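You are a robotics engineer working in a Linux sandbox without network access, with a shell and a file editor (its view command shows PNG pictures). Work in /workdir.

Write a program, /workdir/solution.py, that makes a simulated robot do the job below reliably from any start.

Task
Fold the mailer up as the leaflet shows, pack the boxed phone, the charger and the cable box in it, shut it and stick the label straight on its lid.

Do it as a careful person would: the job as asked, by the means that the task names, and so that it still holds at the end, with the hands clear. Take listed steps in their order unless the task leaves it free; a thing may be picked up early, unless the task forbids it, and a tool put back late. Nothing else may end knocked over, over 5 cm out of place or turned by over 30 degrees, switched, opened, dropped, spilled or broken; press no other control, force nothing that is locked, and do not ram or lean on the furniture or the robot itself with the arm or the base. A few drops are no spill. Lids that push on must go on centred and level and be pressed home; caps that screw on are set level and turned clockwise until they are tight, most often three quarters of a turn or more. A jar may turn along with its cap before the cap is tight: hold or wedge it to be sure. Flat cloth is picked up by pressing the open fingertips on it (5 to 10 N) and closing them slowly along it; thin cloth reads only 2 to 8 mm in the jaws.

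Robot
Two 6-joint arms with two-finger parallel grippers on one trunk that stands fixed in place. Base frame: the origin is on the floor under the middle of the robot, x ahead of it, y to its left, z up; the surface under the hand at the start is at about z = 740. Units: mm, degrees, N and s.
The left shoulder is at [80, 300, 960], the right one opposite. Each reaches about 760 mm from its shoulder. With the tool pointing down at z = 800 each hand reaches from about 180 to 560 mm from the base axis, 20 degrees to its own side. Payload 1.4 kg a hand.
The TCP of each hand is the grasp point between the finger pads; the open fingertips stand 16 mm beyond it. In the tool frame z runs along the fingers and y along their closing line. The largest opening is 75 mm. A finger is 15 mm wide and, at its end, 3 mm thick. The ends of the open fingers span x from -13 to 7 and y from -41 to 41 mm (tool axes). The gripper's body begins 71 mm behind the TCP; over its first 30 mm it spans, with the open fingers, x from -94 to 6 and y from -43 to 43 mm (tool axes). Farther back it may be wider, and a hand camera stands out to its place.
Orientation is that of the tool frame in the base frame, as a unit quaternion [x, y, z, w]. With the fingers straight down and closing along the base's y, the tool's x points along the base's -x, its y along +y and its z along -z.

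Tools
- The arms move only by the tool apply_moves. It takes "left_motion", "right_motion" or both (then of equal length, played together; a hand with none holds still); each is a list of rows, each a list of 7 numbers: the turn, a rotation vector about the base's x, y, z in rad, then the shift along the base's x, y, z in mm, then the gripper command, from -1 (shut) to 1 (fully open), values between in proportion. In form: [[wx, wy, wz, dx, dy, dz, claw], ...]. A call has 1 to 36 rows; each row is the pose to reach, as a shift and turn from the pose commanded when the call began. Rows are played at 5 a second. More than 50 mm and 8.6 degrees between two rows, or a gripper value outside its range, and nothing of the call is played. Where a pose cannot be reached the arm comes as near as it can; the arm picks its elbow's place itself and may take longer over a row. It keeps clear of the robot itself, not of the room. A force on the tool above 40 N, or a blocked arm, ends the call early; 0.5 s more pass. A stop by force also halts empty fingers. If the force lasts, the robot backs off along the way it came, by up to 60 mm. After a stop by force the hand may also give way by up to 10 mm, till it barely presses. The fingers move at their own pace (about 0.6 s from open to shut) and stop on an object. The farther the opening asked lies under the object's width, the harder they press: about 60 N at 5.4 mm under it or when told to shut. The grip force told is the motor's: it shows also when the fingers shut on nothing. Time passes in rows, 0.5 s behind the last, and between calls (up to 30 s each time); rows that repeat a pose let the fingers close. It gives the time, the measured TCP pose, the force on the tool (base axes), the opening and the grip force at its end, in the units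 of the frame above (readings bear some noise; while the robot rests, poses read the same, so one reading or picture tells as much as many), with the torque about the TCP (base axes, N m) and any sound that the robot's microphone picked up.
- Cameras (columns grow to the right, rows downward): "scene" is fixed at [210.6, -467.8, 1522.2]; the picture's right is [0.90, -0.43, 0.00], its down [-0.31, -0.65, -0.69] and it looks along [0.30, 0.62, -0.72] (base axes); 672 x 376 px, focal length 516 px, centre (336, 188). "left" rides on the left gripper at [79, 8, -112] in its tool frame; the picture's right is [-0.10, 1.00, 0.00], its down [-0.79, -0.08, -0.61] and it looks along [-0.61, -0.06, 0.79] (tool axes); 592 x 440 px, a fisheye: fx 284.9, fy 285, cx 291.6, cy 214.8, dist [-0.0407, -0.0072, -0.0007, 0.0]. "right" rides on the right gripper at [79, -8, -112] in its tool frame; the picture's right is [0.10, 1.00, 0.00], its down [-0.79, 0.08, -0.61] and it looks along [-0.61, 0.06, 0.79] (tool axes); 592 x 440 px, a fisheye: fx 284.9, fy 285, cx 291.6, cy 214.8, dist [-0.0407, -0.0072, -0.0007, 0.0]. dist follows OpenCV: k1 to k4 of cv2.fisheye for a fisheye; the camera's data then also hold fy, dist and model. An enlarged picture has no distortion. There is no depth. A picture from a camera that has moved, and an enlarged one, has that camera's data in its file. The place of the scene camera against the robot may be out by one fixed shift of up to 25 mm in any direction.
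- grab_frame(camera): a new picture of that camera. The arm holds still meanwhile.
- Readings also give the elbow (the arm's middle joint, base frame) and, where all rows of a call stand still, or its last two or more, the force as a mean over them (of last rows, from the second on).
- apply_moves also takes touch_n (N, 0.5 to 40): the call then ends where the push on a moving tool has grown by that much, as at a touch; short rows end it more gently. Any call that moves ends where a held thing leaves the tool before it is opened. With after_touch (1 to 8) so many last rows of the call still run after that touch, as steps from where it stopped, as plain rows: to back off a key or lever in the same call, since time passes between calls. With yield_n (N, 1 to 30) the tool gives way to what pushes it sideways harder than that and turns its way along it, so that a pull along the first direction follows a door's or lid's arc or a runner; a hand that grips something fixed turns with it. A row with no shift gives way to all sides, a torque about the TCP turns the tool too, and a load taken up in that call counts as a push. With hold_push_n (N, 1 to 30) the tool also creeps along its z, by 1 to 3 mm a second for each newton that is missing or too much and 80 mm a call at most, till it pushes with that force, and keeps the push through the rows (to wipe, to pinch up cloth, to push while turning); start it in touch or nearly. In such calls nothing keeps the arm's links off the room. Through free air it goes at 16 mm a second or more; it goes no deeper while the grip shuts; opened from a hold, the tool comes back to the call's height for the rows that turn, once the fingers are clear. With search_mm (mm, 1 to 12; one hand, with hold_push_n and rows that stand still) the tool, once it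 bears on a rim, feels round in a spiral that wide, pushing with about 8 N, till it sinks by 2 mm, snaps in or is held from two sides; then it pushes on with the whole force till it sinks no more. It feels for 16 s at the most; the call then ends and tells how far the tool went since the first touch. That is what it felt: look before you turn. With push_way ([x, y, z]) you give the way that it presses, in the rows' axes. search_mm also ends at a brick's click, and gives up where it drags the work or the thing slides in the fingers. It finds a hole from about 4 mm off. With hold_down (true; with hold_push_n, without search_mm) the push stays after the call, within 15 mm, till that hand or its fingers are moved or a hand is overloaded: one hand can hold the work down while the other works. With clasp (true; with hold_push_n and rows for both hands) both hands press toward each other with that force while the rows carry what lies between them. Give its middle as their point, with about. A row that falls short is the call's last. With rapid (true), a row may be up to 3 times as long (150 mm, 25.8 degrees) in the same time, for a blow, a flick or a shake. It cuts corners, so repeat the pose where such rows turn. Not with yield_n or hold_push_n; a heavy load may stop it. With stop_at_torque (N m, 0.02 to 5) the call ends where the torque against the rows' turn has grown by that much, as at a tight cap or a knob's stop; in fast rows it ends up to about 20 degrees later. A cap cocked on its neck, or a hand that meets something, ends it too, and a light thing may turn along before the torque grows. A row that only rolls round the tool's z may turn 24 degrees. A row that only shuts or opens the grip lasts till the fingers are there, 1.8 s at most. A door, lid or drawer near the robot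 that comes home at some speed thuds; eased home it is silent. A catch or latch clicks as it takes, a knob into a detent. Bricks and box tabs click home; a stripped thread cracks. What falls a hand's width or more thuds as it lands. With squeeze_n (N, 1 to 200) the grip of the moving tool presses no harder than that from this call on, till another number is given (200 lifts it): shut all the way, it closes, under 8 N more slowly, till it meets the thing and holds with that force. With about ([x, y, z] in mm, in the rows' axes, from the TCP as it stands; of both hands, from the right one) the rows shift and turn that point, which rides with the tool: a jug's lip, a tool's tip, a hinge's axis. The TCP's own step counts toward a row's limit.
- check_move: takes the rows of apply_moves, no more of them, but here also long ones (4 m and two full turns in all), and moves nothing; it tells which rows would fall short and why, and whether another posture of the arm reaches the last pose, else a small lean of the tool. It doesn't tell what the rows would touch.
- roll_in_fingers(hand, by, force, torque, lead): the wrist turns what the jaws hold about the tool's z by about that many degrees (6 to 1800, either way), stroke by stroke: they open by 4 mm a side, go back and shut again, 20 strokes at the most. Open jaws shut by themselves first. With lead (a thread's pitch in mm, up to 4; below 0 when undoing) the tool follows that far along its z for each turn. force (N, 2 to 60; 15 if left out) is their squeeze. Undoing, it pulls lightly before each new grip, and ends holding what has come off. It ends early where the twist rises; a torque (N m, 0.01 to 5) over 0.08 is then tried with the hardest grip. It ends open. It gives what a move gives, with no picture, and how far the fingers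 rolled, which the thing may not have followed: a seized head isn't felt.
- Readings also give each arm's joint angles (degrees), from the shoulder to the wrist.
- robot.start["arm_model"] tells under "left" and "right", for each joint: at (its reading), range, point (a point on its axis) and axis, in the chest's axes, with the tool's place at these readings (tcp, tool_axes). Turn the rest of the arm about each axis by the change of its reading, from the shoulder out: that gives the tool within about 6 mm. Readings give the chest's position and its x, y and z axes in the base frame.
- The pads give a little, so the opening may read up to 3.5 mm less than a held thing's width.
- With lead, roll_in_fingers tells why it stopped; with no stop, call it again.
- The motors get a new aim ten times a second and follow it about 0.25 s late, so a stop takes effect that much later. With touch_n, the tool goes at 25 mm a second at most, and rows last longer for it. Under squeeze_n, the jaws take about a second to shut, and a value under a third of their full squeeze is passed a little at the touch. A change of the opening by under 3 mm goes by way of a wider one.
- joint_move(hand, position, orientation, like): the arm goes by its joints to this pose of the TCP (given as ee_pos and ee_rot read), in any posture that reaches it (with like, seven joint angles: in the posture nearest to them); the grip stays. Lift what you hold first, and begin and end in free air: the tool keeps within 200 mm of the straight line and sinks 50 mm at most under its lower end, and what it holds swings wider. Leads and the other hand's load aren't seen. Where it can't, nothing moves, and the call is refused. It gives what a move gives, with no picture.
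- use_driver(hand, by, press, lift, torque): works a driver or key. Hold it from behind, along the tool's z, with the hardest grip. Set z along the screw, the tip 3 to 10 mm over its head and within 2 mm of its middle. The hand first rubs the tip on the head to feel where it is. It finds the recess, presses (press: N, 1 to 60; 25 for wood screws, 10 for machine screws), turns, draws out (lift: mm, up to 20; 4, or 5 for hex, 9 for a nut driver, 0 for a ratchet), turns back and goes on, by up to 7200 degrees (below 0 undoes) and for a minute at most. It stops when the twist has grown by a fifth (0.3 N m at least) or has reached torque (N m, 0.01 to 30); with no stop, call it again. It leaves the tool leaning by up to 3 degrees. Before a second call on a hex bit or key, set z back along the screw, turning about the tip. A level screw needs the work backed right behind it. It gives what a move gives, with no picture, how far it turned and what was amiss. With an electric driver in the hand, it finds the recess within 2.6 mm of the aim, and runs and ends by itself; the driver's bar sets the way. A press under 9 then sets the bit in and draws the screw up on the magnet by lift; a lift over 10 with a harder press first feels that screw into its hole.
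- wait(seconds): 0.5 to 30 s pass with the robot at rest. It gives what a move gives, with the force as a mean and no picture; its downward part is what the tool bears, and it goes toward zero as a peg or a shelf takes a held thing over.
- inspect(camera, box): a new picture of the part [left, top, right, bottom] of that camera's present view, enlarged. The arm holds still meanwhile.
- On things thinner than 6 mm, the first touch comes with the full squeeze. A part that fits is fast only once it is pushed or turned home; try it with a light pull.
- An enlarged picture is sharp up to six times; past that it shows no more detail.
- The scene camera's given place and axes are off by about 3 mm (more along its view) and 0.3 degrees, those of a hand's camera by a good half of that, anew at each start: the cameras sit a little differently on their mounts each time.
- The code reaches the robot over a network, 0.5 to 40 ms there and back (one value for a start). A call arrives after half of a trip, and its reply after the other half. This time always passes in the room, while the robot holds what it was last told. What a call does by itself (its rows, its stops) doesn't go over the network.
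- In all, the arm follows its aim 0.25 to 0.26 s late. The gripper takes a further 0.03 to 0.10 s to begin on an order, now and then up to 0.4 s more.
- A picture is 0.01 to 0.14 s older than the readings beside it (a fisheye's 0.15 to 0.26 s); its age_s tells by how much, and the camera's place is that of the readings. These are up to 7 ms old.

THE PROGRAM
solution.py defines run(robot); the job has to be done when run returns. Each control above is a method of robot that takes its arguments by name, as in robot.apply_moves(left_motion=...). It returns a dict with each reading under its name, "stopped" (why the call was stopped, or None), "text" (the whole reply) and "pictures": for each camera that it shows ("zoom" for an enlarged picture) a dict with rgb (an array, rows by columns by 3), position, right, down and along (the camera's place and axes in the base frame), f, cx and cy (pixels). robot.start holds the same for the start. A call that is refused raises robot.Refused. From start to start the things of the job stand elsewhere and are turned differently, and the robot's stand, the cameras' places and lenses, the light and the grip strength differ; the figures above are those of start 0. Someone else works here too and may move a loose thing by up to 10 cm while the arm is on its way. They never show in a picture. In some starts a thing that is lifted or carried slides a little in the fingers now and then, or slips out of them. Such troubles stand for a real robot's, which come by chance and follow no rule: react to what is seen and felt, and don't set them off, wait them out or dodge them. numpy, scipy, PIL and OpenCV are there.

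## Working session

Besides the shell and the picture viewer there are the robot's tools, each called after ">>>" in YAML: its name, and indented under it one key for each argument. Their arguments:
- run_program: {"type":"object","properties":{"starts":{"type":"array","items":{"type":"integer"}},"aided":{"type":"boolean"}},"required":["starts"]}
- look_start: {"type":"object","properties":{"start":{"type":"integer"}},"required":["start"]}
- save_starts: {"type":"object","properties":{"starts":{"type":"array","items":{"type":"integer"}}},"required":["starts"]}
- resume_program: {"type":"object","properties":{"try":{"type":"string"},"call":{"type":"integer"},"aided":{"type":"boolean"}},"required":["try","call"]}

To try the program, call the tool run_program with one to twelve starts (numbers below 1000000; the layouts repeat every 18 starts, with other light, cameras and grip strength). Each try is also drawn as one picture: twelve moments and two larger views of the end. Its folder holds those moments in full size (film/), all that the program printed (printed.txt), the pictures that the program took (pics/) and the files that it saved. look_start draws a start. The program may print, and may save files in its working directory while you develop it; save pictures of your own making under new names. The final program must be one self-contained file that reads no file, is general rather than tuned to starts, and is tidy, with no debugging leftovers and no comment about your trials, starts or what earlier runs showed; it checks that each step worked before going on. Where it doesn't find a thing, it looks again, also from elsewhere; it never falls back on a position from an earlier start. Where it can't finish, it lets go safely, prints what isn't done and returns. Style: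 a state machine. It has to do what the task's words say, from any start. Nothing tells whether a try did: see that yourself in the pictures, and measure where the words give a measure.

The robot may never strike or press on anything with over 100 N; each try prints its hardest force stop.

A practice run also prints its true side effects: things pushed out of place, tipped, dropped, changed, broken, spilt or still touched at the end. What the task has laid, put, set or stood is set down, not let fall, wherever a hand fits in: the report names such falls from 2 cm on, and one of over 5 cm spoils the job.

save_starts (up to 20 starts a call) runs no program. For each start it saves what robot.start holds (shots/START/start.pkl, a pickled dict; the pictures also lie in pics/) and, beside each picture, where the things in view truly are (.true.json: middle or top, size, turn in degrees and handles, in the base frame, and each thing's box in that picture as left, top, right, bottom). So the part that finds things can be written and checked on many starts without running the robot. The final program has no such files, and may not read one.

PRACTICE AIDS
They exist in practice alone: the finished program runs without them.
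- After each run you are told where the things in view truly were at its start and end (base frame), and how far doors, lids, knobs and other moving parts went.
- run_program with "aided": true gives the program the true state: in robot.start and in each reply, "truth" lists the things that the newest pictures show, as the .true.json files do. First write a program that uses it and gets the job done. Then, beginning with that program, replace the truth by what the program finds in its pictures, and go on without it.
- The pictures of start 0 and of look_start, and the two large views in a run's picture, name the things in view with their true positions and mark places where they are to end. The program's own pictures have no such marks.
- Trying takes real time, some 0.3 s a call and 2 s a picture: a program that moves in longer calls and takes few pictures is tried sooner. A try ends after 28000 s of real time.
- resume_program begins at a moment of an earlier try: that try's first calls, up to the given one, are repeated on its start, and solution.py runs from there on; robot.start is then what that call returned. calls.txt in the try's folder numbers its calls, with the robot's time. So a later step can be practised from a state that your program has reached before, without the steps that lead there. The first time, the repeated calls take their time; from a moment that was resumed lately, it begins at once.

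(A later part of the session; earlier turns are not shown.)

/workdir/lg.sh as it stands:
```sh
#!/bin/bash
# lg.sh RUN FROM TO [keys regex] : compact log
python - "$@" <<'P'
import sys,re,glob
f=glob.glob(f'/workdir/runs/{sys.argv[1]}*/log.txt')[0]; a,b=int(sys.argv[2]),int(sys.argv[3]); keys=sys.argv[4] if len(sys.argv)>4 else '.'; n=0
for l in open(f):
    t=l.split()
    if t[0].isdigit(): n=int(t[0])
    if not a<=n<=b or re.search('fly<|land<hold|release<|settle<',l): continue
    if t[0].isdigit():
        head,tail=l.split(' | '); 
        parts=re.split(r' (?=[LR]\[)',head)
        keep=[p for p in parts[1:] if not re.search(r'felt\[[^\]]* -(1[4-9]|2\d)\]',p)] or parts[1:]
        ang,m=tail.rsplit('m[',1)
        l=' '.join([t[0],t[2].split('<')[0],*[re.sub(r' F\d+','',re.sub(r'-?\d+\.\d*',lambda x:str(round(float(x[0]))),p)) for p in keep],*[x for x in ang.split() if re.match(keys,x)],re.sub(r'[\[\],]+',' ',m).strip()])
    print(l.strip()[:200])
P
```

```bash
cd /workdir; cat solution.py; wc -l src/*.py dbg.py
```

```text
import sys; sys.path.insert(0,'/workdir')
from dbg import *
def run(robot):
    job,resumed=restore(robot); rig=job.rig; w=rig.world; f=job.folder; robot=rig.robot
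    for s,e,h in ((-1,'L','left'),(1,'R','right')):
      try:
        for k in range(3):
            way=f.prise_way('top'+e,[(-8,8)],63.4,3,30); print(desc(w,way)); rig.travel(way.hand,way.stops); refit(job,way.hand,(2,6)); f.prise(way,66,9,3)
            w.expect('top'+e,15,5); A=report(job,'prise',(way.hand,),sync=True)
            if w.angles['inner'+e]+w.angles['top'+e]>9: break
        else: continue
        refit(job,way.hand)
        do_roll(job,e,[h]); report(job,'roll'+e,('scene',h),sync=True); print(rig.heard)
      except Trouble as t: print(t); f.release()
      checkpoint(job,'side'+e)
  291 src/a_geom.py
   95 src/b_arm.py
  164 src/c_room.py
  279 src/d_world.py
  280 src/e_rig.py
  386 src/g_fold.py
    7 src/z_job.py
  156 dbg.py
 1658 total
```

```bash
cd /workdir; cat src/g_fold.py
```

```text
# ---------------------------------------------------------------- handgrips

def leaning(first, a, second, b):
    """Direction from fingertips to wrist, a and b degrees off the upright toward two level directions."""
    return unit(UP + first * np.tan(np.radians(a)) + second * np.tan(np.radians(b)))


def on_toe(p, R, y=0.0):
    """Tool pose that puts the lower corner of a finger's end at p; y is that finger's place on the closing line."""
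    return tip_at(p + UP * 1.7 * abs(R[2, 1]) * (y == 0), R, vec(1 - 5.5 * np.clip(R[2, 0] / 0.15, -1, 1), y, 16))


def shifted(stop, by, grip=None):
    """The stop without its press, moved by a vector, or by so many millimetres back along the fingers."""
    shift = by if np.ndim(by) else -by * stop.T[:3, 2]
    return Stop(pose(stop.T[:3, 3] + shift, stop.T[:3, :3]), stop.grip if grip is None else grip, shape=stop.shape, touch=stop.touch)


def sunk(stop, press):
    """The stop a little under the surface that it lies on, so that the joints' friction is taken up downward."""
    return Stop(pose(stop.T[:3, 3] - 3 * UP, stop.T[:3, :3]), stop.grip, press, torque=stop.torque)


def crease_rest(fold):
    """The angle that a crease springs back to once it has been held at a fold for some seconds."""
    return max(0.63 * (fold - 11), 0)


def crease_fold(rest):
    return rest / 0.63 + 11


def crease_moment(name, rest, angle):
    """What it takes, in N mm, to bend a crease from its rest: it is soft up to its former fold, and yields from there."""
    poly, panel = PANELS[name]["poly"], PANELS[name]
    at_crease = poly[np.abs((poly - panel["hinge"][:2]) @ panel["out"][:2]) < 0.5]
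    strength = 1.15 if name.startswith(("top", "inner")) else 1.9
    return strength * np.ptp(at_crease @ panel["axis"][:2]) * np.clip((angle - rest) / max(crease_fold(rest) - rest, 17), 0, 1)


def hinge_line(frames, name):
    """A point on a crease, and the direction about which it folds."""
    return apply(frames[name], PANELS[name]["hinge"]), frames[name][:3, :3] @ PANELS[name]["axis"]


class Way:
    """A rated way for one hand. build() gives its stops for the mailer's newest known place."""

    def __init__(self, hand, build, stops, posture, cost):
        self.hand, self.build, self.stops, self.posture, self.cost = hand, build, stops, posture, cost
        self.told = None


class Hands:
    """Plans ways for the hands, and lets one of them hold the mailer down while the other works."""

    HOLD_FORCE = 18.0

    def __init__(self, rig):
        self.rig, self.world = rig, rig.world
        self.holding = None

    def best_way(self, build, bounds, hands=HANDS, beside=None, count=60):
        """The best way, of either hand and either roll, that build(flip, *x) -> (cost, stops) gives within bounds."""
        found, clouds = [], {}
        for hand, flip in itertools.product(hands, (1, -1)):
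            def cost(x, hand=hand, flip=flip):
                own, stops = build(flip, *x)
                rated, posture = self.rig.rate(hand, stops, clouds)
                way = Way(hand, lambda: build(flip, *x)[1], stops, posture, own + rated)
                return way.cost + (self.crowding(way, beside) if beside else 0), way
            found.append(search(cost, bounds, self.rig.rng, count, min([cost for cost, _ in found], default=np.inf)))
        return min(found, key=lambda item: item[0])[1]

    def crowding(self, one, other):
        """Cost of two ways taken together, of which one holds the mailer down."""
        if max(one.cost, other.cost) >= PROHIBITIVE:
            return 2 * PROHIBITIVE
        work, hold = sorted((one, other), key=lambda way: way.stops[-1].touch == ("base",))
        if hold.stops[-1].touch != ("base",):
            work, hold = other, one
        for way, stops in ((work, work.stops), (hold, hold.stops[-1:])):
            way.told = way.told or self.rig.commanded(way.hand, stops)
        held = Posture(self.rig.arms[hold.hand], hold.posture.q[-1], 0)
        cost = shortfall(work.posture.from_arm(held), 4, 20) + shortfall(work.told.from_arm(hold.told), 12, 35)
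        if hold.stops[-1].touch != ("base",):
            return cost
        M = inverse(self.world.mailer)
        at, force = apply(M, [apply(stop.T, TIP) for stop in work.stops]), np.array([M[:3, :3] @ stop.press for stop in work.stops])
        foot, down = apply(M, apply(hold.stops[-1].T, TIP)), self.HOLD_FORCE - force[:, 2]
        moment = cross(at - foot, force)
        pressure = foot[:2] + moment[:, [1, 0]] * (1, -1) / down[:, None]
        return cost + shortfall((96, 57) - np.abs(pressure), -8, 15) + shortfall(32 - np.abs(moment[:, 2]) / down, -8, 20)

    def hold_way(self, work):
        """The best way to press shut fingers on the base while the other hand takes a way of work."""
        shapes = list({tuple(stop.shape.items()): stop.shape for stop in work.stops}.values())

        def build(flip, u, v, a, b, roll):
            M = self.world.mailer
            T = on_toe(apply(M, (u, v, HALF_CARD)), axes(-leaning(M[:3, 0], a, M[:3, 1], b), flip * polar(roll)))
            down = [Stop(T, press=-self.HOLD_FORCE * UP, shape=shape, touch=("base",)) for shape in shapes]
            return (a * a + b * b) / 2500, [shifted(shifted(down[0], 8 * UP), 70)] + down
        return self.best_way(build, [(-80, 80), (-45, 45), (-48, 48), (-40, 40), (-90, 90)], [OTHER[work.hand]], work, 120)

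    def two_handed(self, build, bounds, hands=HANDS):
        """The best pair of a way of work and a way to hold the mailer down meanwhile."""
        pairs = []
        for work in sorted((self.best_way(build, bounds, [hand]) for hand in hands), key=lambda way: way.cost):
            for _ in range(3):
                if work.cost >= min([PROHIBITIVE] + [pair[0] - 2 for pair in pairs]):
                    break
                hold = self.hold_way(work)
                pairs.append((work.cost + hold.cost + self.crowding(work, hold), work, hold))
                if pairs[-1][0] > work.cost + 5:
                    work = self.best_way(build, bounds, [work.hand], hold)
                    pairs.append((work.cost + hold.cost + self.crowding(work, hold), work, hold))
                if pairs[-1][0] < 12:
                    return min(pairs, key=lambda pair: pair[0])
        return min(pairs, key=lambda pair: pair[0], default=(PROHIBITIVE, None, None))

    def land(self, hand, stop, settle=False):
        """Set the fingertips down gently at a stop, then take up its press."""
        self.rig.go(hand, [shifted(stop, 5.5 * UP)], 45)
        if settle:
            self.rig.settle(hand, 1.2, 3)
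        self.rig.go(hand, [shifted(stop, -3 * UP), sunk(stop, stop.press)], 10)

    def hold(self, way):
        above, down = way.build()[:2]
        self.release()
        self.rig.travel(way.hand, [above, down])
        self.rig.go(way.hand, [shifted(down, 16 * UP)], 100)
        self.land(way.hand, down)
        self.holding = way.hand
        self.rig.busy.add(way.hand)

    def release(self):
        if self.holding:
            down = self.rig.here(self.holding)
            self.rig.go(self.holding, [shifted(down, 0), shifted(down, 8 * UP), shifted(shifted(down, 8 * UP), 70)], 90)
        self.rig.busy.discard(self.holding)
        self.holding = None

    def braced(self, hand, stops, speed):
        """Take the working hand through its stops; the holding hand pushes back against its sideways press."""
        rows = {hand: self.rig.densify(hand, stops, speed)}
        if self.holding:
            down = self.rig.here(self.holding)
            rows[self.holding] = [Stop(down.T, 0, (*(-0.75 * row.press[:2]), -self.HOLD_FORCE)) for row in rows[hand]]
        self.rig.follow(rows)

    def drive(self, hand, stops, speed=50.0, share=0.75):
        """Take the working hand through its stops one at a time; the press follows the resistance that it meets.
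        Returns the share of the planned press that the last stop took."""
        for stop in stops:
            self.braced(hand, [Stop(stop.T, stop.grip, stop.press * share)], speed)
            if np.linalg.norm(stop.press) > 1.5:
                share = np.clip(0.3 * share + 0.7 * (self.rig.felt(hand) @ stop.press) / (stop.press @ stop.press), 0.2, 1.8)
        return share

    def pause(self, seconds):
        self.rig.take(self.rig.robot.wait(seconds=seconds))


class Folder(Hands):
    """The handgrips that fold the mailer's panels."""

    def prise_way(self, name, places, length, slack, tilt):
        """A way to raise a panel that lies on the table with one open gripper: one fingertip stands behind the crease,
        the other squeezes against a cut edge, length from it, and the hand tilts. places are ranges along the crease."""
        world, panel = self.world, PANELS[name]

        def build(flip, side, f, lean):
            frames, rest = world.frames(), max(world.angles[name], 0)
            F, (low, high) = frames[panel["parent"]], places[min(int(side), len(places) - 1)]
            out, axis = F[:3, :3] @ panel["out"], F[:3, :3] @ panel["axis"]
            reach = length * polar(rest)[0] + HALF_CARD * polar(rest)[1]
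            behind = min(10.0, 75 - slack - reach)
            span = behind + reach
            foot = apply(F, panel["hinge"] + np.abs(panel["axis"]) * (low + (high - low) * f) - behind * panel["out"]) + HALF_CARD * UP
            touch = tuple(NAMES[k] for k in panel["carries"]) + (panel["parent"], "base", "outerL", "outerR")

            def stop(angle, width, grip, down, moment):
                R = turn(axis * (angle - 2.5)) @ axes(-leaning(axis, lean, out, 0), flip * out)
                T = on_toe(foot, R, -flip * (width / 2 + 1))
                torque = cross(foot - apply(T, TIP), -down * UP) + axis * moment
                return Stop(T, grip, -down * UP, {name: rest + angle * span / reach}, touch, torque)
            landing = stop(0, span + slack, span + slack, 18, -250)
            tilted = [stop(a, span, span, 24, 1.2 * crease_moment(name, rest, rest + 1.15 * a)) for a in np.linspace(0, tilt, 5)]
            return (lean / 14) ** 2, [shifted(landing, 22 * UP), landing] + tilted
        return self.best_way(build, [(0, len(places)), (0, 1), (-25, 25)], count=30)

    def prise(self, way, least, squeeze, seconds):
        """The fingers close to the opening least at the most, so that the standing one cannot slide over the crease.
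        Where they meet no edge, they land again a little farther in."""
        rig, hand = self.rig, way.hand
        stops = way.build()
        inward = unit((stops[-1].T[:3, 3] - stops[2].T[:3, 3]) * (1, 1, 0))
        for step in (0, 5, 10):
            landing, *tilted = [Stop(shifted(stop, step * inward).T, stop.grip, stop.press, torque=stop.torque) for stop in stops[1:]]
            tilted = [Stop(stop.T, least, stop.press, torque=stop.torque) for stop in tilted]
            self.land(hand, landing, settle=True)
            rig.follow({hand: [Stop(rig.here(hand).T, least, landing.press, torque=landing.torque)]}, 6, squeeze_n=squeeze)
            if rig.arms[hand].squeeze > 3:
                break
            rig.go(hand, [shifted(landing, 6 * UP, least)], 40)
        rig.go(hand, tilted, 22)
        self.pause(seconds)
        rig.go(hand, tilted[-2:1:-1], 40)
        rig.follow({hand: [shifted(tilted[2], 0, landing.grip)]}, 3, squeeze_n=200)
        rig.go(hand, [shifted(tilted[2], 25, landing.grip)], 70)

    def push_plan(self, name, on, edge, last, overlap, flex=None, first=None):
        """What folds the crease name to the angle last with shut fingers, which reach behind an edge of the panel on.
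        flex gives the angles by which the creases between the two give way meanwhile. With first, the panel will have
        been laid on the fingers at that angle."""
        world, ends = self.world, (vec(*edge[0], 0), vec(*edge[1], 0))
        across = cross(UP, unit(ends[1] - ends[0]))
        across *= np.sign((PANELS[on]["poly"].mean(0) - edge[0]) @ across[:2])

        def build(flip, f, a, b, roll):
            rest = world.angles[name]
            angles = np.linspace(first or rest, last, int((last - rest) / 20) + 2)
            moments = np.array([crease_moment(name, rest, angle) for angle in angles])
            shapes = [{name: angle, **{k: world.angles[k] + give * moment / moments[-1] for k, give in (flex or {}).items()}}
                      for angle, moment in zip(angles, moments)]
            F = np.array([world.frames(**shape)[on] for shape in shapes])
            at, inward, normal = F[:, :3, :3] @ (ends[0] + (ends[1] - ends[0]) * f) + F[:, :3, 3], F[:, :3, :3] @ across, F[:, :3, 2]
            ahead = unit((inward[0] + normal[0]) * (1, 1, 0))
            R = axes(-leaning(-ahead, a, cross(UP, ahead), b), flip * yaw_turn(roll) @ ahead)
            facing, deep = normal @ R[:, 2], inward @ R[:, 2]
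            along = units(R[:, 2] - np.maximum(facing, 0)[:, None] * (normal - inward))
            contact = units(normal * np.where(facing < 0, deep, 1)[:, None] - inward * np.minimum(facing, 0)[:, None])
            riding = np.clip((0.95 - (contact * normal).sum(1)) / 0.3, 0, 1)
            room = np.clip((at[:, 2] - world.table - 5) / np.maximum(-along[:, 2], 0.01), 1.0, overlap)
            p = at + along * (room + (room[0] - room) * riding)[:, None]
            p, shift = self.bearing(F, on, p, R, -contact)
            way = units(contact + normal * 0.8 + inward * 0.4 * (1 - riding)[:, None])
            centre, axis = hinge_line(world.frames(), name)
            force = way * (moments / np.maximum(cross(p - centre, way) @ axis, 20))[:, None]
            stops = [Stop(tip_at(tip, R), 0, press, shape, (on,)) for tip, press, shape in zip(p, force, shapes)]
            ready = shifted(stops[0], -10 * unit(contact[0] * (1, 1, 0.3)))
            cost = ((shift / 10) ** 2).mean()
            if first:
                return cost + shortfall(contact[0, 2], 0.7, 0.85), [shifted(stops[0], 50), shifted(stops[0], 0)] + stops
            cost += shortfall((along * inward).sum(1), 0.3, 0.7) + shortfall((contact * normal).sum(1), 0.2, 0.6)
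            return cost + shortfall(p[:, 2] - world.table, 2, 4), [shifted(ready, 35), ready] + stops
        return build, [(0, 1), (-55, 62), (-55, 55), (-90, 90)]

    @staticmethod
    def bearing(F, name, p, R, away):
        """Fingertip places, moved from p along away, at which the gripper just touches a panel; how far they moved."""
        P = (CARD_POINTS[name] @ F[:, :3, :3].transpose(0, 2, 1) + (F[:, :3, 3] - p)[:, None]) @ R + TIP
        step, shift = (away @ R)[:, None], np.full(len(p), 50.0)
        for _ in range(5):
            shift = np.maximum(shift - gripper_distance(P - step * shift[:, None, None], 0).min(1) + HALF_CARD, 3)
        return p + away * shift[:, None], shift

    def push(self, way, name, seconds):
        rig, hand = self.rig, way.hand
        above, ready, *stops = way.build()
        rig.go(hand, [ready, shifted(stops[0], 0)], 60)
        self.drive(hand, stops[1:] + stops[-1:])
        self.pause(seconds)
        rest = max(crease_rest(stops[-1].shape[name]), self.world.angles[name])
        back = [stop for stop in stops[-2::-1] if stop.shape[name] > rest - 32]
        self.braced(hand, [shifted(stop, 0) for stop in back] + [shifted(back[-1], 45)], 90)
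        self.world.expect(name, rest, 8)

    def lever_way(self, work):
        """A way to press the raised front wall flat, which levers the rest of the blank off the table."""
        def build(flip, u, a, b, roll):
            M = self.world.mailer
            R = axes(-leaning(M[:3, 0], a, M[:3, 1], b), flip * polar(roll))
            down = Stop(on_toe(apply(M, (u, -98, HALF_CARD)), R), press=-5 * UP, shape={"front": 0}, touch=("front",))
            above = Stop(on_toe(apply(self.world.frames()["front"], (u, -100, HALF_CARD)) + 12 * UP, R), touch=("front",))
            return (a * a + b * b) / 2500 + (u / 60) ** 2, [above, down]
        waiting = Way(work.hand, None, work.stops[:2], Posture(self.rig.arms[work.hand], work.posture.q[:2], 0), 0)
        return self.best_way(build, [(-75, 75), (-40, 40), (-20, 20), (-90, 90)], [OTHER[work.hand]], waiting)

    def on_lid(self, flip, u, lean, **shape):
        """The tool's pose when it reaches over the tuck flap and pinches the lid."""
        F = self.world.frames(**shape)["lid"]
        return F @ tip_at(vec(u, 221, 0), axes((np.tan(np.radians(lean)), -1, 0), flip * UP))

    def crimp_plan(self, last):
        """What folds the half raised back wall to the angle last: the hand draws the lid upright, pinches it from above
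        and pushes it down, so that the wall folds under it and the lid is left leaning back, out of the way."""
        world = self.world

        def build(flip, u, lean):
            def stop(back, lid, down, grip=0):
                shape = {"back": back, "lid": lid}
                T, (hinge, axis) = self.on_lid(flip, u, lean, **shape), hinge_line(world.frames(**shape), "lid")
                force = -down * (UP + 0.2 * world.mailer[:3, 1])
                arm = hinge - apply(T, TIP)
                torque = axis * np.clip(18 * lid, -320, 320) + cross(arm - axis * (arm @ axis), force)
                return Stop(T, grip, force, shape, ("lid", "flap"), torque * (down > 0))

            def fork(grip, behind, below, **shape):
                edge = apply(world.frames(**shape)["flap"], (u, 280, 0))
                T = tip_at(edge - world.mailer[:3, 1] * behind + R[:, 2] * below, R)
                return Stop(T, grip, shape=shape, touch=("lid", "flap"))
            R = stop(90, 0, 0).T[:3, :3]
            upright = max(world.angles["back"], 85)
            stops = [stop(*step) for step in ((94, 4, 6), (105, 0, 11), (118, -12, 13), ((118 + last) / 2, -30, 14), (last, -48, 12.5))]
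            rest = {"back": crease_rest(last), "lid": -crease_rest(48)}
            taking = [fork(75, 20, -18), fork(75, 20, 35), stop(upright, 90 - upright, 0, 24)]
            leaving = [stop(92, -2, 0), fork(75, 20, 35, **rest), fork(75, 20, -18, **rest)]
            return (u / 50) ** 2 + (lean / 25) ** 2, taking + stops + leaving
        return build, [(-55, 55), (-35, 35)]

    def crimp(self, way, seconds):
        rig, hand = self.rig, way.hand
        above, fork, taken, *stops, upright, loose, clear = way.build()
        rig.go(hand, [fork, taken], 90)
        rig.follow({hand: [shifted(taken, 0, 0)]}, 5, squeeze_n=35)
        rig.go(hand, stops, 45)
        rig.settle(hand, 2.0, 2)
        self.pause(seconds)
        rig.go(hand, [shifted(stops[-3], 0), upright], 60)
        rig.go(hand, [shifted(upright, 0, 24), loose, clear], 110, squeeze_n=200)
        for name, angle in clear.shape.items():
            self.world.expect(name, angle, 8)

    # Raising a side: the angles of its three creases, the share of the hand's lean, the press outward and down.
    RAISE = [((4, 42, 4), 1, -2.2, -0.6), ((8, 68, 6), 1, -2.8, -1.2), ((26, 68, 8), 0.6, -1.8, -1.0),
             ((46, 68, 8), 0.2, -1.6, -0.3), ((66, 72, 8), 0, -1.6, 0.8)]
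    # Rolling it over: the inner fingertip's u and height, the opening, the press outward and down.
    ROLL = [(70, 72, 50, -1.5, 2), (64, 57, 56, -1.5, 3), (63, 46, 48, -1.5, 3), (63, 38, 37, -1.5, 3), (65, 28, 33, -1, 3),
            (71, 19, 27, -0.5, 2), (80, 15, 18, 0, 1), (88, 15, 10, 0, 0)]

    def roll_plan(self, end):
        """What rolls a side whose end is off the table over the ears: one finger pushes it up and takes the inner wall
        round and down, while the other comes down outside the outer wall, till the two pinch the double wall."""
        world, s = self.world, 1 if end == "R" else -1
        names = tuple(name + end for name in ("outer", "top", "inner"))
        touch = names + ("front ear" + end, "back ear" + end)

        def build(flip, v, forward, outward):
            M, rest = world.mailer, [world.angles[name] for name in names]
            out = s * M[:3, 0]

            def raising(angles, lean, across, down):
                shape, total = dict(zip(names, angles)), sum(angles)
                R, F = axes(-leaning(-M[:3, 1], forward, out, outward * lean), flip * out), world.frames(**shape)[names[2]]
                if total < 70:
                    edge = apply(F, (218.8 * s, v, -HALF_CARD))
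                    tip = edge + R[:, 2] * np.clip(edge[2] - world.table - 5, 0, 18) + 4.5 * out
                else:
                    tip = apply(F, (188 * s, v, -HALF_CARD)) + out * np.interp(total, (90, 135, 180), (3.5, 2, 0))
                return Stop(tip_at(tip, R), 0, across * out - down * UP, shape, touch)

            def rolling(u, height, grip, across, down):
                shape = dict(zip(names, (90, 90, np.degrees(np.arctan2(61 - height, 89.5 - u)))))
                T = tip_at(apply(M, (s * (u + grip / 2), v, height)), axes(-leaning(-M[:3, 1], forward, out, 0), flip * out))
                return Stop(T, grip, across * out - down * UP, shape, touch)
            stops = [raising(rest, 1, 0, 0)] + [raising(*row) for row in self.RAISE if sum(row[0]) > sum(rest) + 10 and row[0][0] > rest[0]]
            stops += [rolling(*row) for row in self.ROLL]
            ready, done = shifted(stops[0], 9 * out), shifted(stops[-1], 0, 36)
            cost = (v / 30) ** 2 + ((forward - 15) / 20) ** 2 + ((outward - 28) / 10) ** 2
            return cost, [shifted(ready, 40), ready] + stops + [done, shifted(done, 70)]
        return build, [(-35, 15), (-10, 32), (10, 35)]

    def roll(self, way):
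        rig, hand = self.rig, way.hand
        above, ready, first, *stops, loose, clear = way.build()
        rig.go(hand, [ready, first], 60)
        more = 0
        for stop in stops:
            for _ in range(4):
                self.braced(hand, [Stop(stop.T, stop.grip, stop.press - more * UP)], 45)
                lag = (apply(self.world.tool(hand), TIP) - apply(stop.T, TIP))[2] * (stop.grip > 0)
                before, more = more, np.clip(more + lag - 2, 0, 16)
                if lag < 5 or more == before:
                    break
        home = stops[-1]
        rig.follow({hand: [shifted(home, 0, 0)]}, 5, squeeze_n=25)
        rig.go(hand, [Stop(home.T, 0, -18 * UP)], 20)
        rig.go(hand, [shifted(home, 0, 0)], 20)
        rig.follow({hand: [loose]}, 3, squeeze_n=200)
        rig.go(hand, [clear], 90)
        for name in home.shape:
            self.world.expect(name, 90, 4)
```

>>> resume_program:
  try: "054_start10"
  call: 203
  aided: true

```text
start 10: the program ran to its end; ended at 594 s after 77 calls; force stops 0; side effects: wm box left side is still touched; wm box left inner is still touched; picture: runs/056_start10/film.png
truly, at the start (base frame, mm): mailer middle [359.0, -2.0, 741.0], turned -91.0 degrees; boxed phone middle [293.0, 288.0, 750.0], turned -84.0 degrees; mailer inside top [363.0, -2.0, 743.0], turned -91.0 degrees; charger middle [450.0, 286.0, 753.0], turned 91.0 degrees; cable box middle [505.0, 185.0, 749.0], turned 11.0 degrees; label middle [465.0, -295.0, 815.0], turned -103.0 degrees; mailer right outer wall middle [357.0, -128.0, 741.0], turned to -0.0 degrees (shut 90.0, open 0.0); mailer left inner wall middle [363.0, 190.0, 741.0], turned to 0.0 degrees (shut 90.0, open 0.0); mailer right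 front ear middle [272.0, -118.0, 741.0], turned to -0.0 degrees (shut 90.0, open 0.0); mailer right wall top middle [357.0, -160.0, 741.0], turned to 0.0 degrees (shut 90.0, open 0.0); mailer left wall top middle [362.0, 157.0, 741.0], turned to 0.0 degrees (shut 90.0, open 0.0); mailer front wall middle [273.0, 0.0, 741.0], turned to 0.0 degrees (shut 90.0, open 0.0); mailer right inner wall middle [356.0, -193.0, 741.0], turned to 0.0 degrees (shut 90.0, open 0.0); mailer left outer wall middle [362.0, 124.0, 741.0], turned to -0.0 degrees (shut 90.0, open 0.0); mailer left front ear middle [276.0, 118.0, 741.0], turned to -0.0 degrees (shut 90.0, open 0.0); mailer right back ear middle [443.0, -121.0, 741.0], turned to 0.0 degrees (shut 90.0, open 0.0)
truly, at the end (base frame, mm): mailer middle [377.0, -10.0, 741.0], turned -93.0 degrees; boxed phone middle [293.0, 288.0, 750.0], turned -84.0 degrees; mailer inside top [381.0, -10.0, 743.0], turned -93.0 degrees; charger middle [450.0, 286.0, 753.0], turned 91.0 degrees; cable box middle [505.0, 185.0, 749.0], turned 11.0 degrees; label middle [465.0, -295.0, 815.0], turned -103.0 degrees; mailer left inner wall middle [381.0, 64.0, 783.0], turned to 94.3 degrees (shut 90.0, open 0.0); mailer left wall top middle [383.0, 85.0, 803.0], turned to 47.7 degrees (shut 90.0, open 0.0); mailer left outer wall middle [383.0, 87.0, 771.0], turned to 88.4 degrees (shut 90.0, open 0.0); mailer left back ear middle [421.0, 81.0, 775.0], turned to 89.1 degrees (shut 90.0, open 0.0); mailer left front ear middle [344.0, 85.0, 774.0], turned to 89.5 degrees (shut 90.0, open 0.0); mailer right wall top middle [368.0, -169.0, 742.0], turned to 5.3 degrees (shut 90.0, open 0.0); mailer right inner wall middle [366.0, -201.0, 744.0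], turned to -1.0 degrees (shut 90.0, open 0.0); mailer right outer wall middle [370.0, -136.0, 741.0], turned to 0.0 degrees (shut 90.0, open 0.0); mailer right back ear middle [411.0, -105.0, 775.0], turned to 90.9 degrees (shut 90.0, open 0.0); mailer right front ear middle [333.0, -102.0, 774.0], turned to 87.8 degrees (shut 90.0, open 0.0)
truly, parts that move: mailer right outer wall turns from 90 (shut) to 0 (open) degrees: -0 at the start, -0.2 to 1.1 on the way, 0 at the end; mailer left inner wall turns from 90 (shut) to 0 (open) degrees: 0 at the start, 0 to 102 on the way, 94.3 at the end; mailer right front ear turns from 90 (shut) to 0 (open) degrees: -0 at the start, -0 to 89.7 on the way, 87.8 at the end; mailer right wall top turns from 90 (shut) to 0 (open) degrees: 0 at the start, -0.1 to 19.8 on the way, 5.3 at the end; mailer left wall top turns from 90 (shut) to 0 (open) degrees: 0 at the start, 0 to 63.1 on the way, 47.7 at the end; mailer front wall turns from 90 (shut) to 0 (open) degrees: 0 at the start, 0 to 79.8 on the way, 78.3 at the end; mailer right inner wall turns from 90 (shut) to 0 (open) degrees: 0 at the start, -1.2 to 14.8 on the way, -1 at the end; mailer left outer wall turns from 90 (shut) to 0 (open) degrees: -0 at the start, -0.2 to 93.7 on the way, 88.4 at the end
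left 3.1 tip[-185. -1. 1.] az-102 tilt12 x[ 0. -1. -0.2] -> tip[-179. -1. 20.] az-25 tilt30 x[-0.1 -1. -0.2]
prise #218 true: innerL=4 topL=7 feL=93 beL=95 front=80 back=75 lid=-18 [374, -2, 742, -95, 0] L[-175.7   -2.8   36.6] R[289.3 -31.3 174.1]
roll L 0.3 left 0.0 tip[-228. 1. 4.] az-155 tilt30 x[ 0. -1. -0.2] -> tip[-93. -17. 83.] az-90 tilt14 x[-0. -1. -0.2] 
  hold  tip[ 40. -19. 4.] az-10 tilt27 x[ 0.8 -0.5 -0.4]
STOPPED 236 stopped in row 3 (left hand): the held thing left the tool; the commanded pose is now the measured one
the move was stopped: stopped in row 3 (left hand): the held thing left the tool; the commanded pose is now the measured one
== CK sideL call 238 t=513 cpu=5
right 5.9 tip[185. 2. 1.] az-81 tilt16 x[-0. -1. -0.3] -> tip[179. 2. 19.] az-149 tilt31 x[ 0.1 -1. -0.2]
prise #252 true: innerL=96 topL=46 outerL=88 beL=89 feL=90 topR=2 feR=88 beR=91 [375, -9, 741, -95, 0] L[-82.2   4.4  35.6] R[175.6  -1.5  33.9]
right 5.0 tip[185. 9. 1.] az-81 tilt16 x[-0. -1. -0.3] -> tip[179. 9. 20.] az-148 tilt31 x[ 0.1 -1. -0.2]
prise #266 true: innerL=95 topL=47 outerL=88 beL=89 feL=90 topR=7 beR=91 feR=88 [375, -10, 741, -95, 0] L[-85.1   4.8  35.9] R[174.9   6.2  34.3]
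right 5.1 tip[185. 11. 2.] az-82 tilt18 x[-0. -1. -0.3] -> tip[179. 11. 20.] az-145 tilt33 x[ 0.1 -1. -0.3]
prise #280 true: innerL=94 topL=48 outerL=88 beL=89 feL=90 topR=5 beR=91 feR=88 [377, -10, 741, -93, 0] L[-84.1   0.9  36.1] R[174.1   9.6  36.4]
  mailer moved [-95.3 377.5 -13. ]
```

```bash
cd /workdir; ./lg.sh 056 204 400 'outer|top|inner' | grep -v "^fit" | cut -c1-150
```

```text
207 land L[-184 3 8] e[2 4 1] felt[0 0 -1] o75/0 374  -3 -95  0
211 land L[-187 -3 0] e[-2 -3 2] felt[-2 1 -20] o75/0 374  -3 -95  0
212 prise L[-187 -3 0] e[-2 -3 2] felt[-2 1 -20] o73/6 374  -2 -95  0
213 prise L[-178 -3 17] e[1 -2 -2] felt[-3 1 -18] o67/0 innerL=16 topL=19 374  -2 -95  0
215 prise L[-186 -4 9] e[-3 -4 -2] felt[-4 0 -19] o68/7 innerL=7 topL=10 374  -2 -95  0
216 prise L[-187 -2 12 ] e[-5 -2 1] felt[1 0 0] o75/0 innerL=4 topL=7 374  -2 -95  0
217 prise L[-176 -3 37] e[2 3 2 ] felt[0 0 -1] o75/0 innerL=4 topL=7 374  -2 -95  0
221 hold R[40 -19 22] e[0 0 2] felt[0 0 0] innerL=4 topL=7 374  -2 -95  0
226 roll L[-220 2 6] e[0 1 2] felt[0 0 0] innerL=4 topL=7 374  -2 -95  0
227 braced L[-203 4 37] e[-10 0 1] felt[5 1 -2] innerL=18 topL=26 374  -2 -95  0
228 braced L[-164 5 43] e[0 5 3] felt[3 0 0] innerL=18 topL=53 outerL=11 374  -2 -95  0
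229 braced L[-145 7 63 ] e[3 7 5] felt[2 0 -2] innerL=16 topL=56 outerL=30 374  -2 -95  0
230 braced L[-120 6 77] e[4 6 6] felt[1 0 -2] innerL=15 topL=55 outerL=52 374  -2 -95  0
231 braced L[-90 6 78] e[6 6 4] felt[1 0 -2] innerL=16 topL=58 outerL=74 374  -2 -95  0
232 braced L[-91 4 75] e[4 4 3] felt[1 0 -3] o50/0 topL=54 innerL=15 outerL=92 374  -2 -95  0
233 braced L[-88 4 61] e[4 4 4] felt[1 0 -5] o56/0 topL=63 innerL=30 outerL=93 374  -2 -95  0
234 braced L[-81 4 51] e[6 5 5] felt[1 0 -7] o48/0 topL=52 innerL=58 outerL=94 374  -2 -95  0
235 braced L[-80 3 34] e[1 3 -4] felt[1 -1 -6] o37/3 innerL=91 topL=44 outerL=92 374  -2 -95  0
236 braced L[-82 5 35] e[0 0 0] felt[0 -1 5] o36/1 R[37 -20 4] e[0 0 0] felt[1 0 2] innerL=96 topL=41 outerL=91 374  -2 -95  0
237 release R[71 -27 69 ] e[2 -2 -4] felt[1 0 3] innerL=102 topL=42 outerL=89 375  -4 -95  0
241 land R[186 -1 5 ] e[1 -2 -1 ] felt[0 0 0] o75/0 innerL=98 topL=45 outerL=89 375  -5 -95  0
245 land R[188 -4 -2] e[3 -6 1] felt[1 2 -20] o74/0 innerL=98 topL=45 outerL=89 375  -5 -95  0
246 prise R[190 -3 -2 ] e[4 -5 0] felt[1 2 -20] o68/7 innerL=98 topL=46 outerL=89 375  -9 -95  0
247 prise R[180 -2 16 ] e[1 -3 -3] felt[2 2 -20] o65/0 innerL=97 topL=46 outerL=88 375  -9 -95  0
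249 prise R[189 -3 8] e[6 -5 -2] felt[3 1 -20] o66/0 innerL=96 topL=46 outerL=88 375  -9 -95  0
250 prise R[192 0 12 ] e[9 -2 2] felt[-1 0 -1] o74/0 innerL=96 topL=46 outerL=88 topR=2 375  -9 -95  0
251 prise R[176 -2 34] e[-2 4 0] felt[0 0 0] o75/0 innerL=96 topL=46 outerL=88 topR=2 375  -9 -95  0
255 land R[186 6 4] e[1 -3 -1] felt[0 0 0] o75/0 innerL=96 topL=46 outerL=88 topR=2 375  -8 -95  0
259 land R[188 5 -2] e[3 -4 1] felt[1 2 -21] o74/0 innerL=95 topL=46 outerL=88 topR=2 375  -8 -95  0
260 prise R[188 5 -1] e[3 -4 1] felt[1 2 -21] o68/10 innerL=96 topL=47 outerL=88 topR=2 375  -10 -95  0
261 prise R[178 6 16] e[-2 -3 -3] felt[2 2 -19] o66/0 innerL=95 topL=47 innerR=15 outerL=88 topR=20 375  -10 -95  0
263 prise R[186 5 7] e[4 -4 -3] felt[3 1 -19] o67/6 innerL=95 topL=47 innerR=5 outerL=88 topR=11 375  -10 -95  0
264 prise R[188 8 12] e[6 -2 2 ] felt[-1 0 -1] o75/0 innerL=95 topL=47 outerL=88 topR=7 375  -10 -95  0
265 prise R[175 6 34] e[-2 4 1] felt[0 0 0] o75/0 innerL=95 topL=47 outerL=88 topR=7 375  -10 -95  0
269 land R[186 8 5] e[1 -4 -3] felt[0 0 1] o75/0 innerL=94 topL=47 outerL=88 topR=7 375  -10 -95  0
273 land R[187 10 -1] e[2 -1 0] felt[1 1 -19] o75/0 innerL=95 topL=47 outerL=88 topR=7 377  -9 -93  0
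274 prise R[187 11 -1] e[2 -1 0] felt[1 1 -19] o71/8 innerL=94 topL=48 outerL=88 topR=7 377  -10 -93  0
275 prise R[177 10 16 ] e[-2 -2 -4] felt[2 1 -18] o66/0 innerL=94 topL=48 outerL=88 topR=5 377  -10 -93  0
277 prise R[186 8 7] e[4 -4 -4 ] felt[3 0 -17] o67/0 innerL=94 topL=48 outerL=88 topR=5 377  -10 -93  0
278 prise R[188 12 12] e[6 0 1] felt[-1 -1 1] o74/0 innerL=94 topL=48 outerL=88 topR=5 377  -10 -93  0
279 prise R[174 10 36] e[-3 6 2] felt[0 0 0] o75/0 innerL=94 topL=48 outerL=88 topR=5 377  -10 -93  0
```

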